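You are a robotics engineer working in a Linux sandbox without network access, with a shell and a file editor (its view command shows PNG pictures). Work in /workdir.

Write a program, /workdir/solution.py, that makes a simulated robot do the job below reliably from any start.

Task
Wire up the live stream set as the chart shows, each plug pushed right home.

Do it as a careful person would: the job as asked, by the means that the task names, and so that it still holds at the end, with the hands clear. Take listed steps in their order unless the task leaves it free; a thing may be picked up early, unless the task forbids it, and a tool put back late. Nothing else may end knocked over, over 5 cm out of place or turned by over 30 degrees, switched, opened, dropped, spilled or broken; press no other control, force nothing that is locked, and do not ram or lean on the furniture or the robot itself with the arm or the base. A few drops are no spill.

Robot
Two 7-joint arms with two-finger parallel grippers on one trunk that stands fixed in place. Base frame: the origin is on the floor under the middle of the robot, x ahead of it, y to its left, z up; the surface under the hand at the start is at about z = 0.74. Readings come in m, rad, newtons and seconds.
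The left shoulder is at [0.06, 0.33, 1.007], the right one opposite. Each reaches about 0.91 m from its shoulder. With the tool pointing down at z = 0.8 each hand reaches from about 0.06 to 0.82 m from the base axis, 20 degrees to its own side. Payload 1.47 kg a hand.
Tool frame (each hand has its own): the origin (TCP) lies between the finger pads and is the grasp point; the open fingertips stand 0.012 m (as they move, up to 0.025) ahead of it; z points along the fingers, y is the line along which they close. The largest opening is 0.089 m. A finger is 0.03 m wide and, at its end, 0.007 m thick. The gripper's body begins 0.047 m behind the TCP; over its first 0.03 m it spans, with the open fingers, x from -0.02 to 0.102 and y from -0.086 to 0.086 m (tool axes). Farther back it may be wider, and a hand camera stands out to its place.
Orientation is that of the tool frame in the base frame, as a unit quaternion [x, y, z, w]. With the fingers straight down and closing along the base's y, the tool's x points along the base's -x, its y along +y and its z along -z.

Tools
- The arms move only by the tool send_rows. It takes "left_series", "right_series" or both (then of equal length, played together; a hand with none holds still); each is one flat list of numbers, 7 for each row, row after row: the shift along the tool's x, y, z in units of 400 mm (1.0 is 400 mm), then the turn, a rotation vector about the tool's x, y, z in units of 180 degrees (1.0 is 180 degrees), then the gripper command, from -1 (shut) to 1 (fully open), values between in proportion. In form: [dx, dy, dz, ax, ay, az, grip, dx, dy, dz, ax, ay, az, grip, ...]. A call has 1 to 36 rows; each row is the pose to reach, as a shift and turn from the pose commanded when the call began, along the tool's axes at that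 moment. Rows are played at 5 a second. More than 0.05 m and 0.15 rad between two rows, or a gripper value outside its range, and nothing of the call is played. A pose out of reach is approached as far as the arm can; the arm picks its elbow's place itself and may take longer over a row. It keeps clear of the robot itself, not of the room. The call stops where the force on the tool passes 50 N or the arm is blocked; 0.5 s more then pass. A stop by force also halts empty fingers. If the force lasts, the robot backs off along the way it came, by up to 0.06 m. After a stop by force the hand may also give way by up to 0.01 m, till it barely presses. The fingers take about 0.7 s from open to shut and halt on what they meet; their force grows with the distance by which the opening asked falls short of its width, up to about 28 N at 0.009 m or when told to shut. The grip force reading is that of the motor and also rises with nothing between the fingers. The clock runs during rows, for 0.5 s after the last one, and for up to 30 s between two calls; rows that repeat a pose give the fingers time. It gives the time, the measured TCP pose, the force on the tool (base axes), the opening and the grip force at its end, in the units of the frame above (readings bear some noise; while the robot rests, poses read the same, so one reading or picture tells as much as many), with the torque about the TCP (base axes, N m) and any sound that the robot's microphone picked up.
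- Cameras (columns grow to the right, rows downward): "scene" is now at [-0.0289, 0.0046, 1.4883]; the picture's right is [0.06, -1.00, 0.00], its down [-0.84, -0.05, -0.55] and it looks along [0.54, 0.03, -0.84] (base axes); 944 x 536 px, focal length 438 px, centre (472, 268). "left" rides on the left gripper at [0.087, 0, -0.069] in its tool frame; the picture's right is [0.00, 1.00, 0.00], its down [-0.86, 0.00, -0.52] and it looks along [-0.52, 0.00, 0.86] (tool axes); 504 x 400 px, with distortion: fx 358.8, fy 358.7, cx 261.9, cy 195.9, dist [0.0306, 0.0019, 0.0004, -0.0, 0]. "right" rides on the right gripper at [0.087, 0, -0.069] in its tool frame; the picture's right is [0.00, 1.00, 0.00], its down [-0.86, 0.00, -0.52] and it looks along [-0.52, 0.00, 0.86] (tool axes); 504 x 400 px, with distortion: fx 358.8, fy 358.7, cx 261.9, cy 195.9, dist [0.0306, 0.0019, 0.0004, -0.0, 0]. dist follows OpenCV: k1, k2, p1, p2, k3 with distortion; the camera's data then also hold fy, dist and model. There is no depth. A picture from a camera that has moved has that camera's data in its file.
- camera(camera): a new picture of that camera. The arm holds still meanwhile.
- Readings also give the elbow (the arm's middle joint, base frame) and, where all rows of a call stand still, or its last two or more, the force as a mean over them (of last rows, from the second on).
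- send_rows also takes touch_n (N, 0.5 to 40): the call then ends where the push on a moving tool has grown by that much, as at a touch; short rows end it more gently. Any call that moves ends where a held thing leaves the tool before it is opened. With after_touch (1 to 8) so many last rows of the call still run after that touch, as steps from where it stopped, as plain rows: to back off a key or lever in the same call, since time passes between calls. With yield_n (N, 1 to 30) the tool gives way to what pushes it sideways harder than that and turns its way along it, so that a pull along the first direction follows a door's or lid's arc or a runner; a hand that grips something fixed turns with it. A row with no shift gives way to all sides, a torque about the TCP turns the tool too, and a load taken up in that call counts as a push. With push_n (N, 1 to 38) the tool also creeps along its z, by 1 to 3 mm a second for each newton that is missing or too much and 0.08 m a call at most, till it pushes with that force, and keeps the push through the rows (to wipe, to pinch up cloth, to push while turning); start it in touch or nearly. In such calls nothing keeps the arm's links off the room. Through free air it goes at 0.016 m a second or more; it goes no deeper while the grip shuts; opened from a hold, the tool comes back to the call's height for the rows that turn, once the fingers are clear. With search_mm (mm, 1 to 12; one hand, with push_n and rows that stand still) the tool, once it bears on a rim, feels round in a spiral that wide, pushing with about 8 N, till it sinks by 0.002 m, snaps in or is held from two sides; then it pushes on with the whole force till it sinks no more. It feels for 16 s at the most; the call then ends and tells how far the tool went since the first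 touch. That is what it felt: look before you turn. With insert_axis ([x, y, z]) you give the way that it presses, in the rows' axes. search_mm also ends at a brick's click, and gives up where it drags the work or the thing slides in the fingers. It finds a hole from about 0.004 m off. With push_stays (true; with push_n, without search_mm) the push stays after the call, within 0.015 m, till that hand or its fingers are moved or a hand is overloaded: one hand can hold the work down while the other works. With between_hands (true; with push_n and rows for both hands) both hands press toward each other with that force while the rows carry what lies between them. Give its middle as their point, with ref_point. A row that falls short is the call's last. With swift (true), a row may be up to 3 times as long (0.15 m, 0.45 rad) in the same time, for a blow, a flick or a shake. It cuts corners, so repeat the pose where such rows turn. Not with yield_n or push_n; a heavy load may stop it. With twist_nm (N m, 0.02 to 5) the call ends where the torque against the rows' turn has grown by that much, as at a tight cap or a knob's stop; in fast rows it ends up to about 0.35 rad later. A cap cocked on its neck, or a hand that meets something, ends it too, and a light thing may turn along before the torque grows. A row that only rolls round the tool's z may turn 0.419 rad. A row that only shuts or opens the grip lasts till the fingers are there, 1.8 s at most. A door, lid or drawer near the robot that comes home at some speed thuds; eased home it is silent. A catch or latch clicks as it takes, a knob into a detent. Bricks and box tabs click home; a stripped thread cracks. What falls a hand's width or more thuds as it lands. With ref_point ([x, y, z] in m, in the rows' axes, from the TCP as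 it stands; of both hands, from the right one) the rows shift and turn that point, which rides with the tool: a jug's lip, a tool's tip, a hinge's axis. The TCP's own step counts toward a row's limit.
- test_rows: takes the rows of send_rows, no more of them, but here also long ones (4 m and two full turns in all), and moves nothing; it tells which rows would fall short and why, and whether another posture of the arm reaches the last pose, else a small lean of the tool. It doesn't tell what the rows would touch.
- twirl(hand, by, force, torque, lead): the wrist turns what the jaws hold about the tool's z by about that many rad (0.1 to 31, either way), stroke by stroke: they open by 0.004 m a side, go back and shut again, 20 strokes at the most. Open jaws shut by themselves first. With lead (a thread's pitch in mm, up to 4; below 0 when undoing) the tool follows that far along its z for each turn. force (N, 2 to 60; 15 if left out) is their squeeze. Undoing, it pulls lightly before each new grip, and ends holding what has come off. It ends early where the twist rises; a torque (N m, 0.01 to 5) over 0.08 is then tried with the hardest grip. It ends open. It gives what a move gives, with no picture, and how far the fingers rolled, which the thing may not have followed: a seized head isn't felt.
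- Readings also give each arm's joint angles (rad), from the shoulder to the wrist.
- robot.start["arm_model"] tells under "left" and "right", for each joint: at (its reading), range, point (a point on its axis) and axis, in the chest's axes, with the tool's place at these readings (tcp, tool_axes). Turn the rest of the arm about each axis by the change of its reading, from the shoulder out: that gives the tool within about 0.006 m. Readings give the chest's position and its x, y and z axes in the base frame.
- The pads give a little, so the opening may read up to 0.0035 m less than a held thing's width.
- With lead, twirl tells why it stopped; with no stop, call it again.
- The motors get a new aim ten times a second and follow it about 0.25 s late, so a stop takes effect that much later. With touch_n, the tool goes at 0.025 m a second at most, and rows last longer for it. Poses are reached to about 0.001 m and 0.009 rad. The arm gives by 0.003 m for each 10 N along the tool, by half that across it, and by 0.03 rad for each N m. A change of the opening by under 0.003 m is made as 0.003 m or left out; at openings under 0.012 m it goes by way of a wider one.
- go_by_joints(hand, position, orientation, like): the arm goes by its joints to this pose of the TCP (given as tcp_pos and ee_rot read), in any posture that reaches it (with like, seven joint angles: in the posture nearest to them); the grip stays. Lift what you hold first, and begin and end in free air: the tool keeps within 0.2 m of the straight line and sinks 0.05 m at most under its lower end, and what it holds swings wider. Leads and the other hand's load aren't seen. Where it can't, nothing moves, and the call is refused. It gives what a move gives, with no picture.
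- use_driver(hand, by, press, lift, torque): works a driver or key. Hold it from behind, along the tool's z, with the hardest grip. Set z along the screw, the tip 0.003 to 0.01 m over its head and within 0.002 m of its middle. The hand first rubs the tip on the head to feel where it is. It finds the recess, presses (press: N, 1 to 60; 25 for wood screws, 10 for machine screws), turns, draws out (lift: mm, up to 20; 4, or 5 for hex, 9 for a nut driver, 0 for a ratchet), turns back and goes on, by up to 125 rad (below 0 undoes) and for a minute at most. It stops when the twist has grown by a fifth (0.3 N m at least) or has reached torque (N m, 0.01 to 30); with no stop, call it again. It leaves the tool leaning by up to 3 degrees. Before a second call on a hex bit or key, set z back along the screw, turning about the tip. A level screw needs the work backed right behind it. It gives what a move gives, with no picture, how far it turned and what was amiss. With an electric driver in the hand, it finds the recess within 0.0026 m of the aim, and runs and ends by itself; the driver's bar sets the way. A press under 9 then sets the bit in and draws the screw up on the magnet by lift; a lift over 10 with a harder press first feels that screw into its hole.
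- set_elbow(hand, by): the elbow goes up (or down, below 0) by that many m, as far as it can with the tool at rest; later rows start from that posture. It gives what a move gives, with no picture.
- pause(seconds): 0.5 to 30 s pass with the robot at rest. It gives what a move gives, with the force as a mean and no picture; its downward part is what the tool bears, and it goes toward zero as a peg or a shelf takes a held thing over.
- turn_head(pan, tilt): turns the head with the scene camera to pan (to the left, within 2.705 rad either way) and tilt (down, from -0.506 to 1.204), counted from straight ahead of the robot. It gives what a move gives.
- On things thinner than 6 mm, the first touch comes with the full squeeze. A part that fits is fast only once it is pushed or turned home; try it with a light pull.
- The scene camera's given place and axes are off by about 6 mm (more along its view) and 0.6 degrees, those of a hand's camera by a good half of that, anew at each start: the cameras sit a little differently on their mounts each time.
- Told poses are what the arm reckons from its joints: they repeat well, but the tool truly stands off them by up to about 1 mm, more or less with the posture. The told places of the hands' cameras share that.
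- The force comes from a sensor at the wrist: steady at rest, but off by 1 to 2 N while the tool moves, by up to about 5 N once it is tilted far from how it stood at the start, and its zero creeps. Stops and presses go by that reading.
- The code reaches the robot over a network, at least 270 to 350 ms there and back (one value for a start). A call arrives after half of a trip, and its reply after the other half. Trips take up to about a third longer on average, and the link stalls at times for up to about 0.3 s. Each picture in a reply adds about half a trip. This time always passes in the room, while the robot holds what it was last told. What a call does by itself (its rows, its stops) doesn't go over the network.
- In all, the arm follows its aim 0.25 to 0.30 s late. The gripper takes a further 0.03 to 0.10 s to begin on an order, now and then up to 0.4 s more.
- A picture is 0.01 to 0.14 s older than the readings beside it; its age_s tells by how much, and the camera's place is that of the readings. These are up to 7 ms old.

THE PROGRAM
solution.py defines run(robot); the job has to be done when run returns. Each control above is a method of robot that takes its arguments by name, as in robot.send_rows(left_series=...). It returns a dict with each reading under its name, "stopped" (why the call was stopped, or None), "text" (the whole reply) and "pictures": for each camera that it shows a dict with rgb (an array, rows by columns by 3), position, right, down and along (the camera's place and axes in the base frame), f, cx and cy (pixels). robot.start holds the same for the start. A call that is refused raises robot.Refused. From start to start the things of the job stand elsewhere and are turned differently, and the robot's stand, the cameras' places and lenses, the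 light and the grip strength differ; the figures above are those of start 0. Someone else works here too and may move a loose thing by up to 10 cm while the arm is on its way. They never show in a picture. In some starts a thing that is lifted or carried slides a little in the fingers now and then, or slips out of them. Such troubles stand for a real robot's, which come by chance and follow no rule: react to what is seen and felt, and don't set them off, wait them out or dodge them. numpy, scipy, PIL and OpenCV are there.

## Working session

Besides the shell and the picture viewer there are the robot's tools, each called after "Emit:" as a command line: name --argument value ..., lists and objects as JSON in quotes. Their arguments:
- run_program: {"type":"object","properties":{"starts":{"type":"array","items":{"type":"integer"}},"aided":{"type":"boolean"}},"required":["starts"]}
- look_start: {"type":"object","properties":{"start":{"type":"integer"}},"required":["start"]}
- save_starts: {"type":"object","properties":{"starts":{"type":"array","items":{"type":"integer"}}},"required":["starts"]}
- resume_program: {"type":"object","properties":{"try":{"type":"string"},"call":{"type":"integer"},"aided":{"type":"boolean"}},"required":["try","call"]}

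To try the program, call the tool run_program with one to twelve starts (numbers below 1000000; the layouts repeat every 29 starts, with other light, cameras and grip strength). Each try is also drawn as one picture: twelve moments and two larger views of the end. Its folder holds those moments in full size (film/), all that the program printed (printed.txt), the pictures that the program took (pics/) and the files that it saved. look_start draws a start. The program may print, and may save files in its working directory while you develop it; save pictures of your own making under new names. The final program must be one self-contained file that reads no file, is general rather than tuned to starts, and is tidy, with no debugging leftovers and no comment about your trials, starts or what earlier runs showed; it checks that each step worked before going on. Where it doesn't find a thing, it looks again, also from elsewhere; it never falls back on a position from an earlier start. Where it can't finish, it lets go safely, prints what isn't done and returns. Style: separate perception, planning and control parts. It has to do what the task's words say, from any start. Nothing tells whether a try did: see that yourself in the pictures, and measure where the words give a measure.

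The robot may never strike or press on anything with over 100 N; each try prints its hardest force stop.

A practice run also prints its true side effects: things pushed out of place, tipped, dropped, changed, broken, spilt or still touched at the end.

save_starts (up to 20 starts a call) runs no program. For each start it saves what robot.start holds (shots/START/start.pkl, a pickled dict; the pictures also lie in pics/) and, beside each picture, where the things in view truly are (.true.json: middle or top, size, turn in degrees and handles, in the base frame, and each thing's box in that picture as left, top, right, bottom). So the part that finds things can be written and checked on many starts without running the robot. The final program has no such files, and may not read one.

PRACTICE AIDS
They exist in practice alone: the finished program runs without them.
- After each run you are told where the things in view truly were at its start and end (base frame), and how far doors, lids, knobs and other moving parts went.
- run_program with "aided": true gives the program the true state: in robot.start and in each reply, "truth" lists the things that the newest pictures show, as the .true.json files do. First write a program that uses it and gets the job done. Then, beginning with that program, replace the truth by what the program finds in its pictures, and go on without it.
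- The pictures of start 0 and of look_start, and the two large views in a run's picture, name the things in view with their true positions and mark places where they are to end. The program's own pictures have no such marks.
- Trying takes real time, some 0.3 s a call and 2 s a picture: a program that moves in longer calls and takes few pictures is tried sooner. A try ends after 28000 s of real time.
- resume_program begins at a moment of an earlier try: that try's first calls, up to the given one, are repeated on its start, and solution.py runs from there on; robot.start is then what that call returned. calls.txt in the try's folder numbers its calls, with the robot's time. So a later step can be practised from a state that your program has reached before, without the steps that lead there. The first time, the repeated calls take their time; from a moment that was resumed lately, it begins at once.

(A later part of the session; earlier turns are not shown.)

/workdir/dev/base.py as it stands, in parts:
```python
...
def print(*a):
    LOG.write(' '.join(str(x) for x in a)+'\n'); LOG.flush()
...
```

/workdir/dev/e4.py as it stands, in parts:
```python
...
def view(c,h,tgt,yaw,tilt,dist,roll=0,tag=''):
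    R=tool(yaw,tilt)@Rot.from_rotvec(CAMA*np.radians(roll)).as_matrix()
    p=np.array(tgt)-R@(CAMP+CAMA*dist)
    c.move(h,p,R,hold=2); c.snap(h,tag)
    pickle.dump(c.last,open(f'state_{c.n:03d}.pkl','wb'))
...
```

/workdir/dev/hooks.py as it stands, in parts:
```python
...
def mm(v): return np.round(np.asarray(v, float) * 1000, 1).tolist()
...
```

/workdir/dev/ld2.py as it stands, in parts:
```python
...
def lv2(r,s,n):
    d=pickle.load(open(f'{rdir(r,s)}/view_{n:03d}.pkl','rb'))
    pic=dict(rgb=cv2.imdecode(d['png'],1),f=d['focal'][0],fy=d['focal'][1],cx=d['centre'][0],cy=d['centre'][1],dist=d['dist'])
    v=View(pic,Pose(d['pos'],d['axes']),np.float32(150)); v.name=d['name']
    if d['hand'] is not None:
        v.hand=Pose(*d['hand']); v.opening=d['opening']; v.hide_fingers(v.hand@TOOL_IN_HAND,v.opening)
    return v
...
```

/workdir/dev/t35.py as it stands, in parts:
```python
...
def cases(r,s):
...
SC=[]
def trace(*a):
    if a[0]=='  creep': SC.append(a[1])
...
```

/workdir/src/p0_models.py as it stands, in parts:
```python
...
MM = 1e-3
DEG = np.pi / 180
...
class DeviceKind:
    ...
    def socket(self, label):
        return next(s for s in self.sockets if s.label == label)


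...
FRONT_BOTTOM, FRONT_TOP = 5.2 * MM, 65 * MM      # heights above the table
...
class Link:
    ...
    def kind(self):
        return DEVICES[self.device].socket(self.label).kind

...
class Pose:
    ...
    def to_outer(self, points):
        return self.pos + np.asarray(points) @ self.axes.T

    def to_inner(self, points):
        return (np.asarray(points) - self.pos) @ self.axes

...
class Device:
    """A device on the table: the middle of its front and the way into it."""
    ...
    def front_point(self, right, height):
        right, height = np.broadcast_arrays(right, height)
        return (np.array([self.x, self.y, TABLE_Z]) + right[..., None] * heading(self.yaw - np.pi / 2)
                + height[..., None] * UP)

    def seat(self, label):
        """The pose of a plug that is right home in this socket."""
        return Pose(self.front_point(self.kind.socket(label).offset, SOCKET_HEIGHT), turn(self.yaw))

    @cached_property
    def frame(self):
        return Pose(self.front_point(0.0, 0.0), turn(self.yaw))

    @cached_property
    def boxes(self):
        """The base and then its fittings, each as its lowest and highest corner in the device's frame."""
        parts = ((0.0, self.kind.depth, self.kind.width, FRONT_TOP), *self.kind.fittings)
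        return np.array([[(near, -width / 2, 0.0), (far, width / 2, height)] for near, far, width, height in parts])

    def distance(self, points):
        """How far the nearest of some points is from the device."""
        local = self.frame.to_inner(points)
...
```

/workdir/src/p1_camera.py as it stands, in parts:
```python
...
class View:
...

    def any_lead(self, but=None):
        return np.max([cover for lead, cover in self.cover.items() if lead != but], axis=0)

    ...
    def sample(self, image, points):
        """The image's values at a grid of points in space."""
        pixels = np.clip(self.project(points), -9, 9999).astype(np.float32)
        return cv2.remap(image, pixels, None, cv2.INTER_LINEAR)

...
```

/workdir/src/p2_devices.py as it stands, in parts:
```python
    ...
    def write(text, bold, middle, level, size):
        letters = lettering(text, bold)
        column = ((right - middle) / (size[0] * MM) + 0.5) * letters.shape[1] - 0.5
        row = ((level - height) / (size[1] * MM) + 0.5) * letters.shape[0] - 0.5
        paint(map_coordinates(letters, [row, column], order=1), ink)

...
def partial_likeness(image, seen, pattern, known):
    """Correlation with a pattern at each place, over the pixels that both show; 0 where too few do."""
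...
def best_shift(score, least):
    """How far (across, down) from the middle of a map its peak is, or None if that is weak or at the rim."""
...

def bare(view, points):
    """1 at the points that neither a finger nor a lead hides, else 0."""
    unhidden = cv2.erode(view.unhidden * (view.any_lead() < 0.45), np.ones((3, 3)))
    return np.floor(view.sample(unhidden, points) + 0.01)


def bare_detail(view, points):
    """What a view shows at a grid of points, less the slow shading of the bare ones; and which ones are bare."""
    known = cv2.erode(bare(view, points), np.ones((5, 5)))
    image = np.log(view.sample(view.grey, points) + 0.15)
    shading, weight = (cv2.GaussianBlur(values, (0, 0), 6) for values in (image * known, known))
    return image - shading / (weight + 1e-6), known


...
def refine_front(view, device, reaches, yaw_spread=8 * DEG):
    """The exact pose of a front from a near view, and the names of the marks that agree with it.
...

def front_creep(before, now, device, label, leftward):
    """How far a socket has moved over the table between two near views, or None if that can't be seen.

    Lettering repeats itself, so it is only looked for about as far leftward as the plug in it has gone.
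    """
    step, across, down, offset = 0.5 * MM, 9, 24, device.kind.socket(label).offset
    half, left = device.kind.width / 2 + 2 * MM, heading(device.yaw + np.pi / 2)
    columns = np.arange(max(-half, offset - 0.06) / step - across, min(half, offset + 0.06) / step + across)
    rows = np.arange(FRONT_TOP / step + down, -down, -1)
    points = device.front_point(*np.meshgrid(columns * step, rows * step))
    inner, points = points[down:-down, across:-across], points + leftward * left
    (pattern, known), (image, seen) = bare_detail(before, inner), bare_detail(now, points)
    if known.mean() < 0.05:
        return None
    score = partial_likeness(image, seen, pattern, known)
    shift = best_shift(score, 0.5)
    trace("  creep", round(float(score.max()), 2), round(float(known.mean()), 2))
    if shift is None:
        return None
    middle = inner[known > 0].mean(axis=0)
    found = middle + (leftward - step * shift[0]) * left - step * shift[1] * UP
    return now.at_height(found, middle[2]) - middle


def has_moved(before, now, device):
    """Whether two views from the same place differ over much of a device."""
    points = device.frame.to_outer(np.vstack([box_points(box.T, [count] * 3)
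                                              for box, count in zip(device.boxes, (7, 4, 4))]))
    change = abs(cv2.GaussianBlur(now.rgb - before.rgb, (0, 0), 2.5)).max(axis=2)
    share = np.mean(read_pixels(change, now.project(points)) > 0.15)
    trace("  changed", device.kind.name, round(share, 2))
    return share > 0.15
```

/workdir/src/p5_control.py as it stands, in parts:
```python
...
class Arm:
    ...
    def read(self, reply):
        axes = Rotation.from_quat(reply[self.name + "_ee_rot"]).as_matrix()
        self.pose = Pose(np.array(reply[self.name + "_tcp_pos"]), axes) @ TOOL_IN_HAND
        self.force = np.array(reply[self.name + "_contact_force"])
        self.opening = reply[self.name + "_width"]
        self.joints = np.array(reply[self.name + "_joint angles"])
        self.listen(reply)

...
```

```bash
cd /workdir; python3 - <<'EOF'
p='src/p2_devices.py'; s=open(p).read()
old=s[s.index("def front_creep("):s.index("def has_moved(")]
new='''def track_front(before, now, device, label, leftward):
    """Where a device stands in a near view, from where it stood in an earlier one; None if that can't be seen.

    Lettering repeats itself, so it is only looked for about as far leftward as the plug in this socket has gone.
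    """
    step, spare, offset = 0.5 * MM, 9, device.kind.socket(label).offset
    half = device.kind.width / 2 + 2 * MM
    columns = np.arange(max(-half, offset - 0.06) / step - spare, min(half, offset + 0.06) / step + spare)
    grid = np.meshgrid(columns * step, np.arange(FRONT_TOP, 0.0, -step))
    pattern = bare_detail(before, device.front_point(*grid)[:, spare:-spare])
    if pattern[1].mean() < 0.04:
        return None
    aheads = np.arange(-8, 21) * step
    score = np.vstack([partial_likeness(*bare_detail(now, device.moved(ahead, leftward).front_point(*grid)), *pattern)
                       for ahead in aheads])
    shift = best_shift(score, 0.5)
    trace("  creep", round(float(score.max()), 2), round(float(pattern[1].mean()), 2))
    return None if shift is None else device.moved(aheads.mean() + step * shift[1], leftward - step * shift[0])


'''
s=s.replace(old,new)
old=s[s.index("def bare(view"):s.index("def bare_detail(")]
s=s.replace(old,'''def bare(view, points):
    """1 at the points that neither a finger nor a lead hides, else 0."""
    return np.floor(view.sample(view.uncovered, points) + 0.01)


''')
open(p,'w').write(s)
p='src/p1_camera.py'; s=open(p).read()
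s=s.replace('''    def any_lead(self''','''    @cached_property
    def uncovered(self):
        return cv2.erode(self.unhidden * (self.any_lead() < 0.45), np.ones((3, 3)))

    def any_lead(self''')
open(p,'w').write(s)
p='src/p0_models.py'; s=open(p).read()
s=s.replace('''    @cached_property
    def frame(self):''','''    def moved(self, ahead, left):
        return Device(self.kind, *self.frame.ahead(ahead, left).pos[:2], self.yaw)

    @cached_property
    def frame(self):''')
open(p,'w').write(s)
EOF
cd dev; cat > t37.py <<'EOF'
from t35 import *
for a in sys.argv[2:]:
    r,s=map(int,a.split(':')); last=None
    for link,(rn,D),n,l in cases(r,s):
        if sys.argv[1] not in str(link): continue
        b,v=lv2(r,s,rn),lv2(r,s,n)
        if last!=rn: print('\n',a,link,end=': '); pv,pD=b,D
        last=rn
        lf=lambda D: D.seat(link.label).to_inner(v.hand.to_outer([0.02,0,-0.02]))[1]
        SC.clear(); c=track_front(b,v,D,link.label,lf(D)); s1=SC and SC[0]
        t=time.time(); SC.clear(); c2=track_front(pv,v,pD,link.label,lf(pD)); s2=SC and SC[0]; how=''; t=time.time()-t
        if c2 is not None: pD=c2
        else:
            d,_=refine_front(v,pD,(4*MM,2.5*MM),1*DEG); how='R' if d else 'X'; pD=d or pD
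        pv=v
        print(s1, None if c is None else mm([c.x-D.x,c.y-D.y]),'ch',s2,how,mm([pD.x-D.x,pD.y-D.y]),'*' if 'snap True' in l else '',end='| ')
print(t)
EOF
python3 t37.py microphone 26:127 26:122 25:63 25:53 25:32 25:57 26:128 26:131;  python3 t37.py '' 25:63 26:122
```

```text
 26:127 purple lead to microphone OUT: 0.26 None ch 0.26 R [1.3, 0.1] | 0.37 None ch 0.84  [1.6, 0.6] | 0.33 None ch 0.9  [3.4, 0.6] | 0.33 None ch 0.83  [5.0, 0.8] | 0.26 None ch 0.84  [6.4, 0.5] | 0.3 None ch 0.89  [9.3, 0.9] | 0.1 None ch 0.91  [12.5, 1.4] | 
 26:127 purple lead to microphone OUT: 0.87 [2.8, 0.6] ch 0.87  [2.8, 0.6] | 0.89 [5.4, 1.0] ch 0.85  [5.5, 1.1] | 0.76 [9.1, 1.4] ch 0.86  [9.2, 1.5] | 0.34 None ch 0.89  [11.9, 1.8] | 0.22 None ch 0.91  [14.6, 1.9] | 0.2 None ch 0.92  [17.1, 2.1] | 0.17 None ch 0.89  [18.8, 2.3] | 0.19 None ch 0.88  [20.5, 2.6] | 
 26:127 purple lead to microphone OUT: 0.84 [2.5, -0.3] ch 0.84  [2.5, -0.3] | 0.9 [4.3, -0.4] ch 0.87  [4.4, -0.3] | 0.82 [7.6, 0.1] ch 0.87  [7.5, 0.1] | 0.43 None ch 0.93  [11.1, 0.6] | 0.15 None ch 0.89  [15.0, 1.1] | 0.13 None ch 0.87  [20.0, 1.9] | 0.07 None ch 0.93  [22.4, 2.5] | 
 26:127 purple lead to microphone OUT: 0.86 [4.3, -0.5] ch 0.86  [4.3, -0.5] | 0.85 [6.2, -0.5] ch 0.91  [6.3, -0.5] | 0.83 [9.1, -0.6] ch 0.91  [9.0, -0.8] | 0.24 None ch 0.91  [12.6, -0.9] | 0.13 None ch 0.88  [15.2, -0.7] | 0.15 None ch 0.88  [19.2, -0.8] | 
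 26:127 purple lead to microphone OUT: 0.86 [3.9, 0.5] ch 0.86  [3.9, 0.5] | 0.81 [4.5, 0.4] ch 0.83  [4.5, 0.4] | 0.76 [4.7, 0.9] ch 0.78  [4.7, 0.9] | 0.75 [5.0, 0.6] ch 0.82  [5.0, 0.6] *| 
 26:122 purple lead to microphone OUT: 0.77 [0.2, 0.3] ch 0.77  [0.2, 0.3] | 0.78 [0.9, -0.1] ch 0.93  [0.7, 0.0] | 0.77 [1.8, -0.2] ch 0.93  [1.2, 0.0] | 0.79 [3.0, -0.1] ch 0.94  [2.7, 0.0] | 0.79 [3.5, -0.3] ch 0.93  [3.2, -0.2] | 0.76 [3.4, -0.1] ch 0.91  [2.8, 0.2] *| 
 25:63 purple lead to microphone OUT: 0.23 None ch 0.23 R [1.4, 0.0] | 0.34 None ch 0.8  [1.7, 0.0] | 0.17 None ch 0.77  [2.6, 0.7] | 0.06 None ch 0.87  [3.6, 1.4] | 0.0 None ch 0.86  [4.2, 1.8] *| 
 25:53 purple lead to microphone OUT: 0.24 None ch 0.24 R [1.1, 0.0] | 0.42 None ch 0.91  [1.2, 0.1] | 0.68 [1.6, 0.8] ch 0.91  [1.9, 0.6] | 0.61 [3.5, 1.1] ch 0.91  [3.0, 1.3] | 0.31 None ch 0.88  [3.4, 1.7] *| 
 25:32 purple lead to microphone OUT: 0.46 None ch 0.46 R [0.9, -0.5] | 0.68 [0.6, -0.5] ch 0.91  [0.9, -0.7] | 0.67 [2.0, -0.7] ch 0.92  [2.3, -1.1] | 0.45 None ch 0.92  [2.4, -1.1] *| 
 25:57 purple lead to microphone OUT: 0.21 None ch 0.21 R [1.5, -0.1] | 0.26 None ch 0.82  [1.5, 0.1] *| 
 26:128 purple lead to microphone OUT: 0.65 [0.9, 0.3] ch 0.65  [0.9, 0.3] | 0.67 [0.8, 0.4] ch 0.91  [1.0, 0.5] *| 
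 26:131 purple lead to microphone OUT: 0.77 [0.3, -0.3] ch 0.77  [0.3, -0.3] | 0.72 [0.5, -0.1] ch 0.93  [0.5, -0.0] *| 0.20118069648742676

 25:63 purple lead to mixer MIC: 0.9 [1.3, -0.1] ch 0.9  [1.3, -0.1] | 0.95 [0.9, -0.1] ch 0.95  [0.9, 0.1] *| 
 25:63 purple lead to microphone OUT: 0.23 None ch 0.23 R [1.4, 0.0] | 0.34 None ch 0.8  [1.7, 0.0] | 0.17 None ch 0.77  [2.6, 0.7] | 0.06 None ch 0.87  [3.6, 1.4] | 0.0 None ch 0.86  [4.2, 1.8] *| 
 25:63 red lead to charger SOUND: 0.93 [0.3, -0.2] ch 0.93  [0.3, -0.2] | 0.93 [0.7, -0.4] ch 0.96  [0.7, -0.4] *| 
 25:63 red lead to mixer POWER: 0.94 [0.4, 0.0] ch 0.94  [0.4, 0.0] | 0.92 [0.8, 0.1] ch 0.95  [0.9, 0.0] | 0.91 [1.5, 0.1] ch 0.95  [1.5, 0.1] | 0.89 [1.8, 0.2] ch 0.96  [1.9, 0.1] *| 
 25:63 blue lead to phone dock POWER: 0.93 [0.5, 0.4] ch 0.93  [0.5, 0.4] *| 
 25:63 blue lead to charger PHONE: 0.91 [0.6, -0.0] ch 0.91  [0.6, -0.0] | 0.91 [0.8, -0.1] ch 0.95  [0.9, 0.0] *| 
 25:63 yellow lead to charger LAMP: 0.88 [0.8, -0.7] ch 0.88  [0.8, -0.7] *| 
 25:63 yellow lead to ring light POWER: 0.88 [0.5, -0.2] ch 0.88  [0.5, -0.2] *| 
 25:63 green lead to mixer LIVE: 0.3 None ch 0.3 R [2.1, -0.4] | 0.47 None ch 0.94  [4.2, -1.3] | 0.51 [4.2, -1.4] ch 0.92  [5.6, -1.6] | 
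 25:63 green lead to mixer LIVE: 0.87 [4.9, 1.2] ch 0.87  [4.9, 1.2] *| 
 25:63 green lead to phone dock AUDIO: 0.87 [0.7, -0.1] ch 0.87  [0.7, -0.1] | 0.91 [2.4, 1.9] ch 0.9  [2.4, 1.9] | 0.84 [3.5, 3.0] ch 0.96  [3.4, 3.0] | 0.79 [6.0, 3.7] ch 0.96  [5.9, 3.6] | 0.68 [9.1, 5.3] ch 0.88  [9.1, 5.2] | 
 25:63 green lead to phone dock AUDIO: 0.87 [1.3, 2.2] ch 0.87  [1.3, 2.2] *| 
 26:122 purple lead to mixer MIC: 0.97 [0.5, -0.1] ch 0.97  [0.5, -0.1] | 0.95 [1.0, -0.0] ch 0.97  [1.0, -0.0] | 0.92 [0.8, -0.0] ch 0.95  [0.8, 0.0] | 0.95 [1.0, -0.3] ch 0.96  [1.0, -0.2] *| 
 26:122 purple lead to microphone OUT: 0.77 [0.2, 0.3] ch 0.77  [0.2, 0.3] | 0.78 [0.9, -0.1] ch 0.93  [0.7, 0.0] | 0.77 [1.8, -0.2] ch 0.93  [1.2, 0.0] | 0.79 [3.0, -0.1] ch 0.94  [2.7, 0.0] | 0.79 [3.5, -0.3] ch 0.93  [3.2, -0.2] | 0.76 [3.4, -0.1] ch 0.91  [2.8, 0.2] *| 
 26:122 blue lead to charger PHONE: 0.91 [0.2, -0.1] ch 0.91  [0.2, -0.1] | 0.95 [0.0, -0.1] ch 0.96  [0.1, -0.1] *| 
 26:122 blue lead to phone dock POWER: 0.93 [0.2, -0.0] ch 0.93  [0.2, -0.0] | 0.92 [0.7, 0.1] ch 0.97  [0.8, 0.1] | 0.91 [1.8, -0.7] ch 0.94  [1.9, -0.7] *| 
 26:122 yellow lead to charger LAMP: 0.91 [0.4, 0.2] ch 0.91  [0.4, 0.2] *| 
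 26:122 yellow lead to ring light POWER: 0.62 [-0.3, 0.8] ch 0.62  [-0.3, 0.8] | 0.59 [-1.2, 0.8] ch 0.87  [-0.2, 1.2] *| 
 26:122 green lead to phone dock AUDIO: 0.84 [0.0, -0.0] ch 0.84  [0.0, -0.0] | 0.86 [0.0, 0.4] ch 0.94  [-0.1, 0.4] *| 
 26:122 red lead to charger SOUND: 0.09 None ch 0.09 R [-0.0, 0.4] | 0.09 None ch 0.92  [0.2, 0.6] *| 
 26:122 red lead to mixer POWER: 0.96 [-0.1, -0.3] ch 0.96  [-0.1, -0.3] | 0.96 [0.1, -0.0] ch 0.97  [0.1, -0.0] | 0.96 [-0.0, -0.0] ch 0.98  [0.0, -0.0] *| 
 26:122 green lead to mixer LIVE: 0.78 [0.4, 0.2] ch 0.78  [0.4, 0.2] | 0.83 [1.4, -1.2] ch 0.93  [1.4, -1.2] | 0.84 [1.6, -0.9] ch 0.91  [1.6, -1.0] *| 0.17853498458862305
```

```bash
cd /workdir; wc -l src/*; cat src/p5_control.py | sed -n 1,420p
```

```text
  250 src/p0_models.py
  179 src/p1_camera.py
  289 src/p2_devices.py
  218 src/p3_plugs.py
  375 src/p4_planning.py
  723 src/p5_control.py
 2034 total
# =============================================================================
# Control
# =============================================================================

TOOL_IN_HAND = Pose(np.zeros(3), np.diag([-1.0, 1.0, -1.0]))
ROW_UNITS = np.array([0.4] * 3 + [np.pi] * 3)
MAX_ROWS = 36
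REST_POSTURE = (-0.1, -0.7, -0.4, 2.55, -0.3, 1.3, -2.2)     # joint angles at the parking place
REACHING_POSTURE = (0.0, 0.4, 0.4, 2.0, -0.15, 1.0, -2.0)    # and with the elbow up and forward
STEADYING_FORCE = 24.0
HOME_GAP = 0.7 * MM          # a plug that is seen nearer than this is home
LOOSENED_GAP = 2.2 * MM      # one that was felt to be home counts as home up to this
MAX_SETBACKS = 10            # for one plug


class Setback(Exception):
    """A step didn't work out, and the plug has to be taken up anew."""


class Arm:
    """One arm with its gripper and camera."""

    def __init__(self, robot, name):
        self.robot, self.name = robot, name
        self.snapped = False         # whether a plug was heard to snap home
        self.read(robot.start)
        self.aim, self.asked_opening, self.free_force = self.pose, MAX_OPENING, self.force
        self.camera_fix = Pose(np.zeros(3), np.eye(3))
        self.white = None

    @property
    def load(self):
        """The force with which the hand pushes."""
        return self.free_force - self.force

    def listen(self, reply):
        self.snapped |= "snap" in str(reply.get("heard"))

    def read(self, reply):
        axes = Rotation.from_quat(reply[self.name + "_ee_rot"]).as_matrix()
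        self.pose = Pose(np.array(reply[self.name + "_tcp_pos"]), axes) @ TOOL_IN_HAND
        self.force = np.array(reply[self.name + "_contact_force"])
        self.opening = reply[self.name + "_width"]
        self.joints = np.array(reply[self.name + "_joint angles"])
        self.listen(reply)

    def series(self, poses):
        start, grip = self.aim @ TOOL_IN_HAND, 2 * self.asked_opening / MAX_OPENING - 1
        rows = [np.r_[start.change_to(pose @ TOOL_IN_HAND) / ROW_UNITS, grip] for pose in poses]
        return {self.name + "_series": np.concatenate(rows).tolist()}

    def can_reach(self, poses):
        path = interpolate(self.name, [self.aim, *poses], 0.5, 1.5)
        verdict = self.robot.test_rows(**self.series(path))
        trace("      test", self.name, mm(poses[-1].pos), deg(hand_angles(self.name, poses[-1])), verdict["text"][:200])
        return "every row is in reach" in verdict

    def play(self, poses, **options):
        """Send poses as rows. Returns why the arm was stopped, or None."""
        while poses:
            within = [np.linalg.norm(self.aim.change_to(pose)[3:]) < 2.6 for pose in poses[:MAX_ROWS]]
            count = (within + [False]).index(False)
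            reply = self.robot.send_rows(**self.series(poses[:count]), **options)
            self.read(reply)
            trace_reply(self, poses[count - 1], reply)
            if reply["stopped"]:
                self.aim = self.pose
                return reply["stopped"]
            fell_short = "out of reach" in reply["text"]
            self.aim, poses = self.pose if fell_short else poses[count - 1], poses[count:]
        return None

    def move(self, *waypoints, step=0.04, opening=None, settle=1):
        """Go through waypoints in free air. The next move is reckoned from where this one really ends."""
        if opening is not None:
            self.asked_opening = opening
        path = interpolate(self.name, [self.aim, *waypoints], step)
        stopped = self.play(path + path[-1:] * settle)
        if stopped:
            raise Setback(f"the {self.name} hand was stopped: {stopped}")
        self.aim, self.free_force = self.pose, self.force

    def swing_to(self, pose, posture):
        """Go to a pose by the joints, to get there in about this posture. Where that is refused, stay."""
        tool = pose @ TOOL_IN_HAND
        with suppress(self.robot.Refused):
            self.read(self.robot.go_by_joints(hand=self.name, position=tool.pos.tolist(), like=list(posture),
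                                              orientation=Rotation.from_matrix(tool.axes).as_quat().tolist()))
        self.aim = self.pose
        trace("      swung", self.name, mm(self.pose.pos), mm(self.pose.pos - pose.pos), self.joints)

    def mend_posture(self):
        """At the parking place: unwind the shoulder, if it has come round toward where its joints end."""
        if abs(self.joints - REST_POSTURE)[[0, 2]].max() > 0.6:
            self.swing_to(self.aim, REST_POSTURE)

    def feel_through(self, *waypoints, force, step=4 * MM):
        """Go slowly through waypoints, until the hand meets that force. Tells whether it did."""
        return self.play(interpolate(self.name, [self.aim, *waypoints], step), touch_n=force) is not None

    def grip(self, opening):
        self.asked_opening = opening
        self.play([self.aim] * 3)

    def shift_for(self, force):
        """The change of aim that makes the hand push with this force on what it touches."""
        return arm_give(self.name, self.pose.pos) @ (force - self.load)

    def press_down(self, force):
        """Build up a downward force on what the hand touches. Tells whether that bears it."""
        start = self.pose.pos
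        for _ in range(10):
            shift = self.shift_for(-1.15 * force * UP)
            shift *= min(6 * MM / np.linalg.norm(shift), 1.0)
            if self.play(interpolate(self.name, [self.aim, self.aim.shifted(shift)], 2 * MM)):
                return False
            if np.linalg.norm(self.pose.pos - start) > 8 * MM:
                return False
            if -self.load[2] > force:
                break
        return True

    def relax(self):
        """Stop pushing."""
        if np.linalg.norm(self.load) > 3:
            self.play(interpolate(self.name, [self.aim, self.pose], 3 * MM))

    def picture(self):
        reply = self.robot.camera(camera=self.name)
        self.listen(reply)
        return reply["pictures"][self.name]

    def look(self):
        picture = self.picture()
        view = View(picture, told_camera_pose(picture) @ self.camera_fix, self.white)
        view.hide_fingers(self.pose @ TOOL_IN_HAND, self.opening)
        trace_view(self.name, view, self)
        return view

    def calibrate(self):
        """Find how the camera sits on the hand, by looking at the fingers against the table."""
        for x, y in ((0.40, 0.30), (0.43, 0.20), (0.39, 0.38)):
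            shots = []
            for opening in (MAX_OPENING, 0.04):
                self.move(level_hand([x, y * SIDE[self.name], 0.83]), opening=opening, settle=4)
                shots.append((self.picture(), self.opening))
            self.white = table_white(shots[0][0])
            told = (self.pose @ TOOL_IN_HAND).inverse() @ told_camera_pose(shots[-1][0])
            mount = calibrate_mount(shots, told)
            trace("calibrate", self.name, mount and mm(mount.pos - told.pos), self.white)
            if mount is not None:
                self.camera_fix = told.inverse() @ mount
                return


class Job:
    """The wiring job, with what is known of the set so far."""

    def __init__(self, robot):
        self.robot = robot
        self.arms = {name: Arm(robot, name) for name in HANDS}
        self.devices = {}
        self.gaps = {}               # for each plug that is in its socket, how far it is from home
        self.felt_home = set()       # the links whose plugs have snapped in, or have stood the hardest push
        self.setbacks = Counter()
        self.doubts = []             # plugs at which something went wrong
        self.scene_fix = np.zeros(6)
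        self.scene = None

    @property
    def obstacles(self):
        return list(self.devices.values())

    def neighbours(self, link):
        return [device for name, device in self.devices.items() if name != link.device]

    def seat(self, link):
        return self.devices[link.device].seat(link.label)

    def seated(self, link):
        return Plug(link.lead, link.kind, self.seat(link))

    def empty_links(self, lead):
        return [link for link in CHART if link.lead == lead and link not in self.gaps]

    def unfinished(self):
        return [link for link in CHART if link not in self.felt_home and self.gaps.get(link, np.inf) >= HOME_GAP]

    def other(self, arm):
        return next(other for other in self.arms.values() if other is not arm)

    # ---- Getting about

    def park(self, arm):
        goal = parking_pose(arm.name)
        if np.linalg.norm(arm.pose.pos - goal.pos) > 0.02:
            arm.move(*route(arm.name, arm.aim, goal, self.obstacles), opening=MAX_OPENING, settle=0)
            arm.mend_posture()

    def travel(self, arm, goal, *beyond, **options):
        self.park(self.other(arm))
        arm.move(*route(arm.name, arm.aim, goal, self.obstacles), *beyond, **options)

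    def let_go(self, arm):
        arm.relax()
        arm.grip(min(max(arm.opening + 0.012, 0.02), MAX_OPENING))
        arm.move(raised(arm.aim), step=0.02, settle=0)

    def withdraw(self, arm):
        """Leave the wiring slowly, and shed a cord that is felt to hang on the fingers."""
        start = arm.aim
        for twist in (0.0, 0.7, 1.4):
            turned = kept_clear(Pose(start.pos, turn(start.yaw + twist * SIDE[arm.name])), self.obstacles)
            arm.move(turned, opening=MAX_OPENING, settle=4)
            if not arm.feel_through(turned.shifted([min(0.36 - turned.pos[0], 0.0), 0.0, 0.15]), force=4, step=0.02):
                return
            arm.move(turned, opening=0.04)

    # ---- Looking round

    def look_from(self, arm, pose):
        self.travel(arm, pose, opening=MAX_OPENING)
        return arm.look()

    def look_at_scene(self):
        for arm in self.arms.values():
            self.park(arm)
        picture = self.robot.camera(camera="scene")["pictures"]["scene"]
        self.scene = View(picture, told_camera_pose(picture).nudged(self.scene_fix), table_white(picture))
        trace_view("scene", self.scene, None)

    def overviews(self):
        """Views of the table: first the head's of all of it, then the hands' piece by piece."""
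        yield self.scene
        for y in (0.40, 0.14, -0.14, -0.40):
            yield self.look_from(self.arms[hand_for((0.0, y))], level_hand([0.40, y, 0.97]))

    def measure(self, rough, nearest=0.06):
        """Take a near look at a device. Tells whether it was found."""
        middle = rough.front_point(0.0, 0.0)
        for distance, left in ((nearest, 0.0), (nearest + 0.02, 0.04), (nearest + 0.02, -0.04)):
            pose = front_look_pose(middle, rough.yaw / 2, distance, self.obstacles).ahead(0.0, left, 0.01)
            device = measure_device(self.look_from(self.arms[hand_for(middle)], pose), rough, 0.04)
            trace("device", rough.kind.name, dev(rough), dev(device))
            if device is not None:
                self.devices[device.kind.name] = device
                return True
        return False

    def survey(self, names):
        """Find these devices, wherever they stand now."""
        missing = set(names)
        for view in self.overviews():
            rough = {name: device for name, device in find_devices(view).items() if name in missing}
            self.devices.update(rough)
            missing -= {name for name, device in rough.items() if self.measure(device)}
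            if view is self.scene and len(rough) == len(DEVICES) and not missing:
                self.scene_fix += scene_correction(view, rough, self.devices)
                trace("scene fix", mm(self.scene_fix[:3]), deg(self.scene_fix[3:]))
            if not missing:
                return
        raise Setback("not found: " + ", ".join(sorted(missing)))

    def look_round(self):
        """Take a new picture of the whole table, and find again any device that has been moved."""
        before = self.scene
        self.look_at_scene()
        lost = [device.kind.name for device in self.obstacles
                if has_moved(before, self.scene, device) and not self.measure(device, nearest=0.11)]
        if lost:
            self.survey(lost)

    # ---- Choosing a plug

    def loose_plugs(self, view, lead):
        """The plugs of a lead that a view shows outside the sockets, by the link that each is to make."""
        links = self.empty_links(lead)
        matches = find_plugs(view, lead, {link.kind for link in links}, (0.50, 0.0), (0.26, 0.66), 2 * MM)
        matches.sort(key=lambda match: 0.1 * self.doubt(match[1]) - match[0])
        trace("  loose", lead, [(round(score, 2), plug.kind.name, mm(plug.middle[:2]), deg(plug.pose.yaw)) for score, plug in matches[:len(links) + 1]])
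        return pair_up(links, [plug for score, plug in matches if score > 0.55], self.devices)

    def doubt(self, plug):
        return sum(other.lead == plug.lead and np.linalg.norm(other.middle - plug.middle) < 0.02
                   for other in self.doubts)

    def reluctance(self, link, loose, view):
        """Why not to take a plug next: it has given trouble, it is hemmed in, or its cord would hinder others."""
        mate = link.mate
        buried = burying(self.seated(link), loose.get(mate, self.seated(mate)), loose.values())
        out_of_turn = 0.0 if mate in self.gaps else 0.5 if CHART.index(link) < CHART.index(mate) else 1.2
        hemmed_in = min(crowding(view, loose[link]) / 0.04, 1.0)
        errands = [(plug, self.seat(other)) for other, plug in loose.items()]
        fence = fencing(self.seated(link), self.seated(mate), errands) * (5.0 if mate in self.gaps else 1.0)
        trace("  rank", link, "buried %.2f" % buried, "hemmed %.2f" % hemmed_in, "fence", fence)
        trouble = 3 * (self.setbacks[link] // 2)
        return trouble + 4 * hemmed_in + 2 * buried + fence + out_of_turn + 0.02 * CHART.index(link)

    def hide_known(self, view):
        """Hide the devices and the plugs in them, but not the empty sockets, from which a plug may hang."""
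        for device in self.obstacles:
            view.hide_device(device, 4 * MM)
        for link in set(CHART) - set(self.gaps):
            view.hide(self.seated(link).corners(0.012), hidden=False)
        for link, gap in self.gaps.items():
            view.hide(self.seated(link).at(self.seat(link).ahead(-gap)).corners(4 * MM))

    def choose_plug(self, links):
        """The loose plug to go on with, and its link."""
        self.look_round()
        for view in self.overviews():
            self.hide_known(view)
            loose = {link: plug for lead in sorted({link.lead for link in links})
                     for link, plug in self.loose_plugs(view, lead) if link in links}
            if loose:
                link = min(loose, key=lambda link: self.reluctance(link, loose, view))
                return link, loose[link]
        raise Setback("no loose plug is in sight")

    # ---- Picking it up

    def look_about(self, arm, place, offsets):
        return [self.look_from(arm, plug_look_pose(place, offset, self.obstacles)) for offset in offsets]

    def examine(self, arm, rough):
        """Look at a plug from three sides. Returns the views, the plug, and whether they agree on how it lies."""
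        kinds = {link.kind for link in self.empty_links(rough.lead)}
        views = self.look_about(arm, rough.middle, PLUG_LOOKS[:1])
        near = [plug for _, plug in find_plugs(views[0], rough.lead, kinds, rough.middle, (0.02, 0.02), 1 * MM)
                if np.linalg.norm(plug.middle - rough.middle) < 0.03]
        if not near:
            raise Setback("the plug isn't where it was seen")
        views += self.look_about(arm, near[0].middle, PLUG_LOOKS[1:])
        plug = measure_plug(views, near[0], kinds)
        trace("  examined", plug and (plug.kind.name, mm(plug.middle), deg(plug.pose.yaw), "rough off", mm(rough.middle - plug.middle)))
        return views, plug or near[0], plug is not None

    def arms_for(self, link):
        """Both arms, the better for this socket first. A flat plug's hand has to leave the other room on the device."""
        outward = 0.0 if link.kind.is_round else -2 * DEVICES[link.device].socket(link.label).offset
        first = self.arms[hand_for(self.seat(link).ahead(0.0, outward).pos)]
        return first, self.other(first)

    def plan_firm_grasp(self, link, plug, cords):
        """An arm and a grasp with which a plug can be taken and pushed home, or None."""
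        seat = self.seat(link)
        for lean in LEANS:
            for grasp, arm in product(firm_grasps(plug, cords, self.obstacles, lean), self.arms_for(link)):
                if arm.can_reach([raised(grasp.pose), grasp.pose, raised(grasp.hand_at(seat)),
                                  *map(grasp.hand_at, rocked_poses(link.kind, seat))]):
                    return arm, grasp
        return None

    def plan_laying_out(self, link, plug, cords, unclear):
        """An arm, a grasp and a place with which a plug can be moved to where it is easier to take, or None.

        If it is unclear how the plug lies, it is taken by its cord and set down aslant, to fall on a broad side.
        """
        anchor = self.seated(link.mate) if link.mate in self.gaps else None
        slant = 35 * DEG if unclear and not link.kind.is_round else 0.0
        for grasp in loose_grasps(plug, cords, self.obstacles, by_cord=unclear):
            places = resting_places(self.scene, plug, grasp, self.seat(link), self.obstacles, anchor)
            for place, arm in product(places[:9:4], self.arms_for(link)):
                place = place.rolled(-slant * SIDE[arm.name])
                goal = over_table(grasp.hand_at(place))
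                if clearance(goal, 0.03, self.obstacles) > 5 * MM and arm.can_reach([grasp.pose, goal]):
                    return arm, grasp, place
        return None

    def close_on(self, arm, grasp):
        self.travel(arm, grasp.pose.ahead(0.0, 0.0, 0.025), opening=grasp.opening, settle=2)
        if np.linalg.norm(grasp.pose.to_inner(arm.pose.pos)[:2]) > 5 * MM:
            raise Setback("the hand doesn't get there")
        arm.feel_through(grasp.pose, force=6)
        if arm.pose.pos[2] - grasp.pose.pos[2] > 2 * MM:
            raise Setback("the fingers came down on something")
        arm.grip(0.0)
        trace("  width", mm(arm.opening), "z", mm(arm.pose.pos[2] - grasp.pose.pos[2]))
        if arm.opening < 1 * MM:
            raise Setback("the fingers shut on nothing")

    def pick_up(self, arm, plug, grasp):
        """Take a plug firmly. Returns the grasp as it has turned out."""
        self.close_on(arm, grasp)
        if abs(arm.opening - plug.kind.width) > 1 * MM:
            raise Setback("the fingers didn't shut on the plug alone")
        expected = (arm.pose @ grasp.hold).shifted(UP * (grasp.pose.pos[2] - arm.pose.pos[2]))
        held = measure_held(arm.look(), plug.at(expected), 0.3)
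        if held is None:
            raise Setback("the plug isn't seen between the fingers")
        return replace(grasp, hold=arm.pose.inverse() @ held.pose)

    def put_down(self, arm, grasp, place):
        goal = over_table(grasp.hand_at(place))
        self.travel(arm, goal.shifted(0.015 * UP), step=0.025)
        arm.feel_through(goal, force=4)
        self.let_go(arm)

    def lay_out(self, arm, link, plug, views, unclear):
        """Move a plug that can't be taken firmly as it lies: by its body if that is free, else by its cord."""
        cords = cord_tops(views, plug, 0.06)
        plan = self.plan_laying_out(link, plug, cords, unclear)
        if plan is None or not plan[1].free:
            views = views + self.look_about(arm, plug.pose.to_outer([-0.12, 0.0, 0.0]), PLUG_LOOKS)
            cords = cord_tops(views, plug, 0.2)
            plan = self.plan_laying_out(link, plug, cords, unclear)
        if plan is None:
            raise Setback("no hand can take the plug")
        arm, grasp, place = plan
        trace_grasp(link, arm, plug, grasp, place, cords)
        self.close_on(arm, grasp)
        self.put_down(arm, grasp, place)

    # ---- Plugging it in

    def sight_socket(self, arm, link, grasp):
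        """Carry the plug to its socket, and measure the device from beside it, where the fingers hide little."""
        for left in (0.05, -0.05, 0.07):
            before = self.seat(link).ahead(-link.kind.pin_length - 0.02, left * SIDE[arm.name])
            self.travel(arm, kept_clear(raised(grasp.hand_at(before)), self.obstacles), step=0.03)
```

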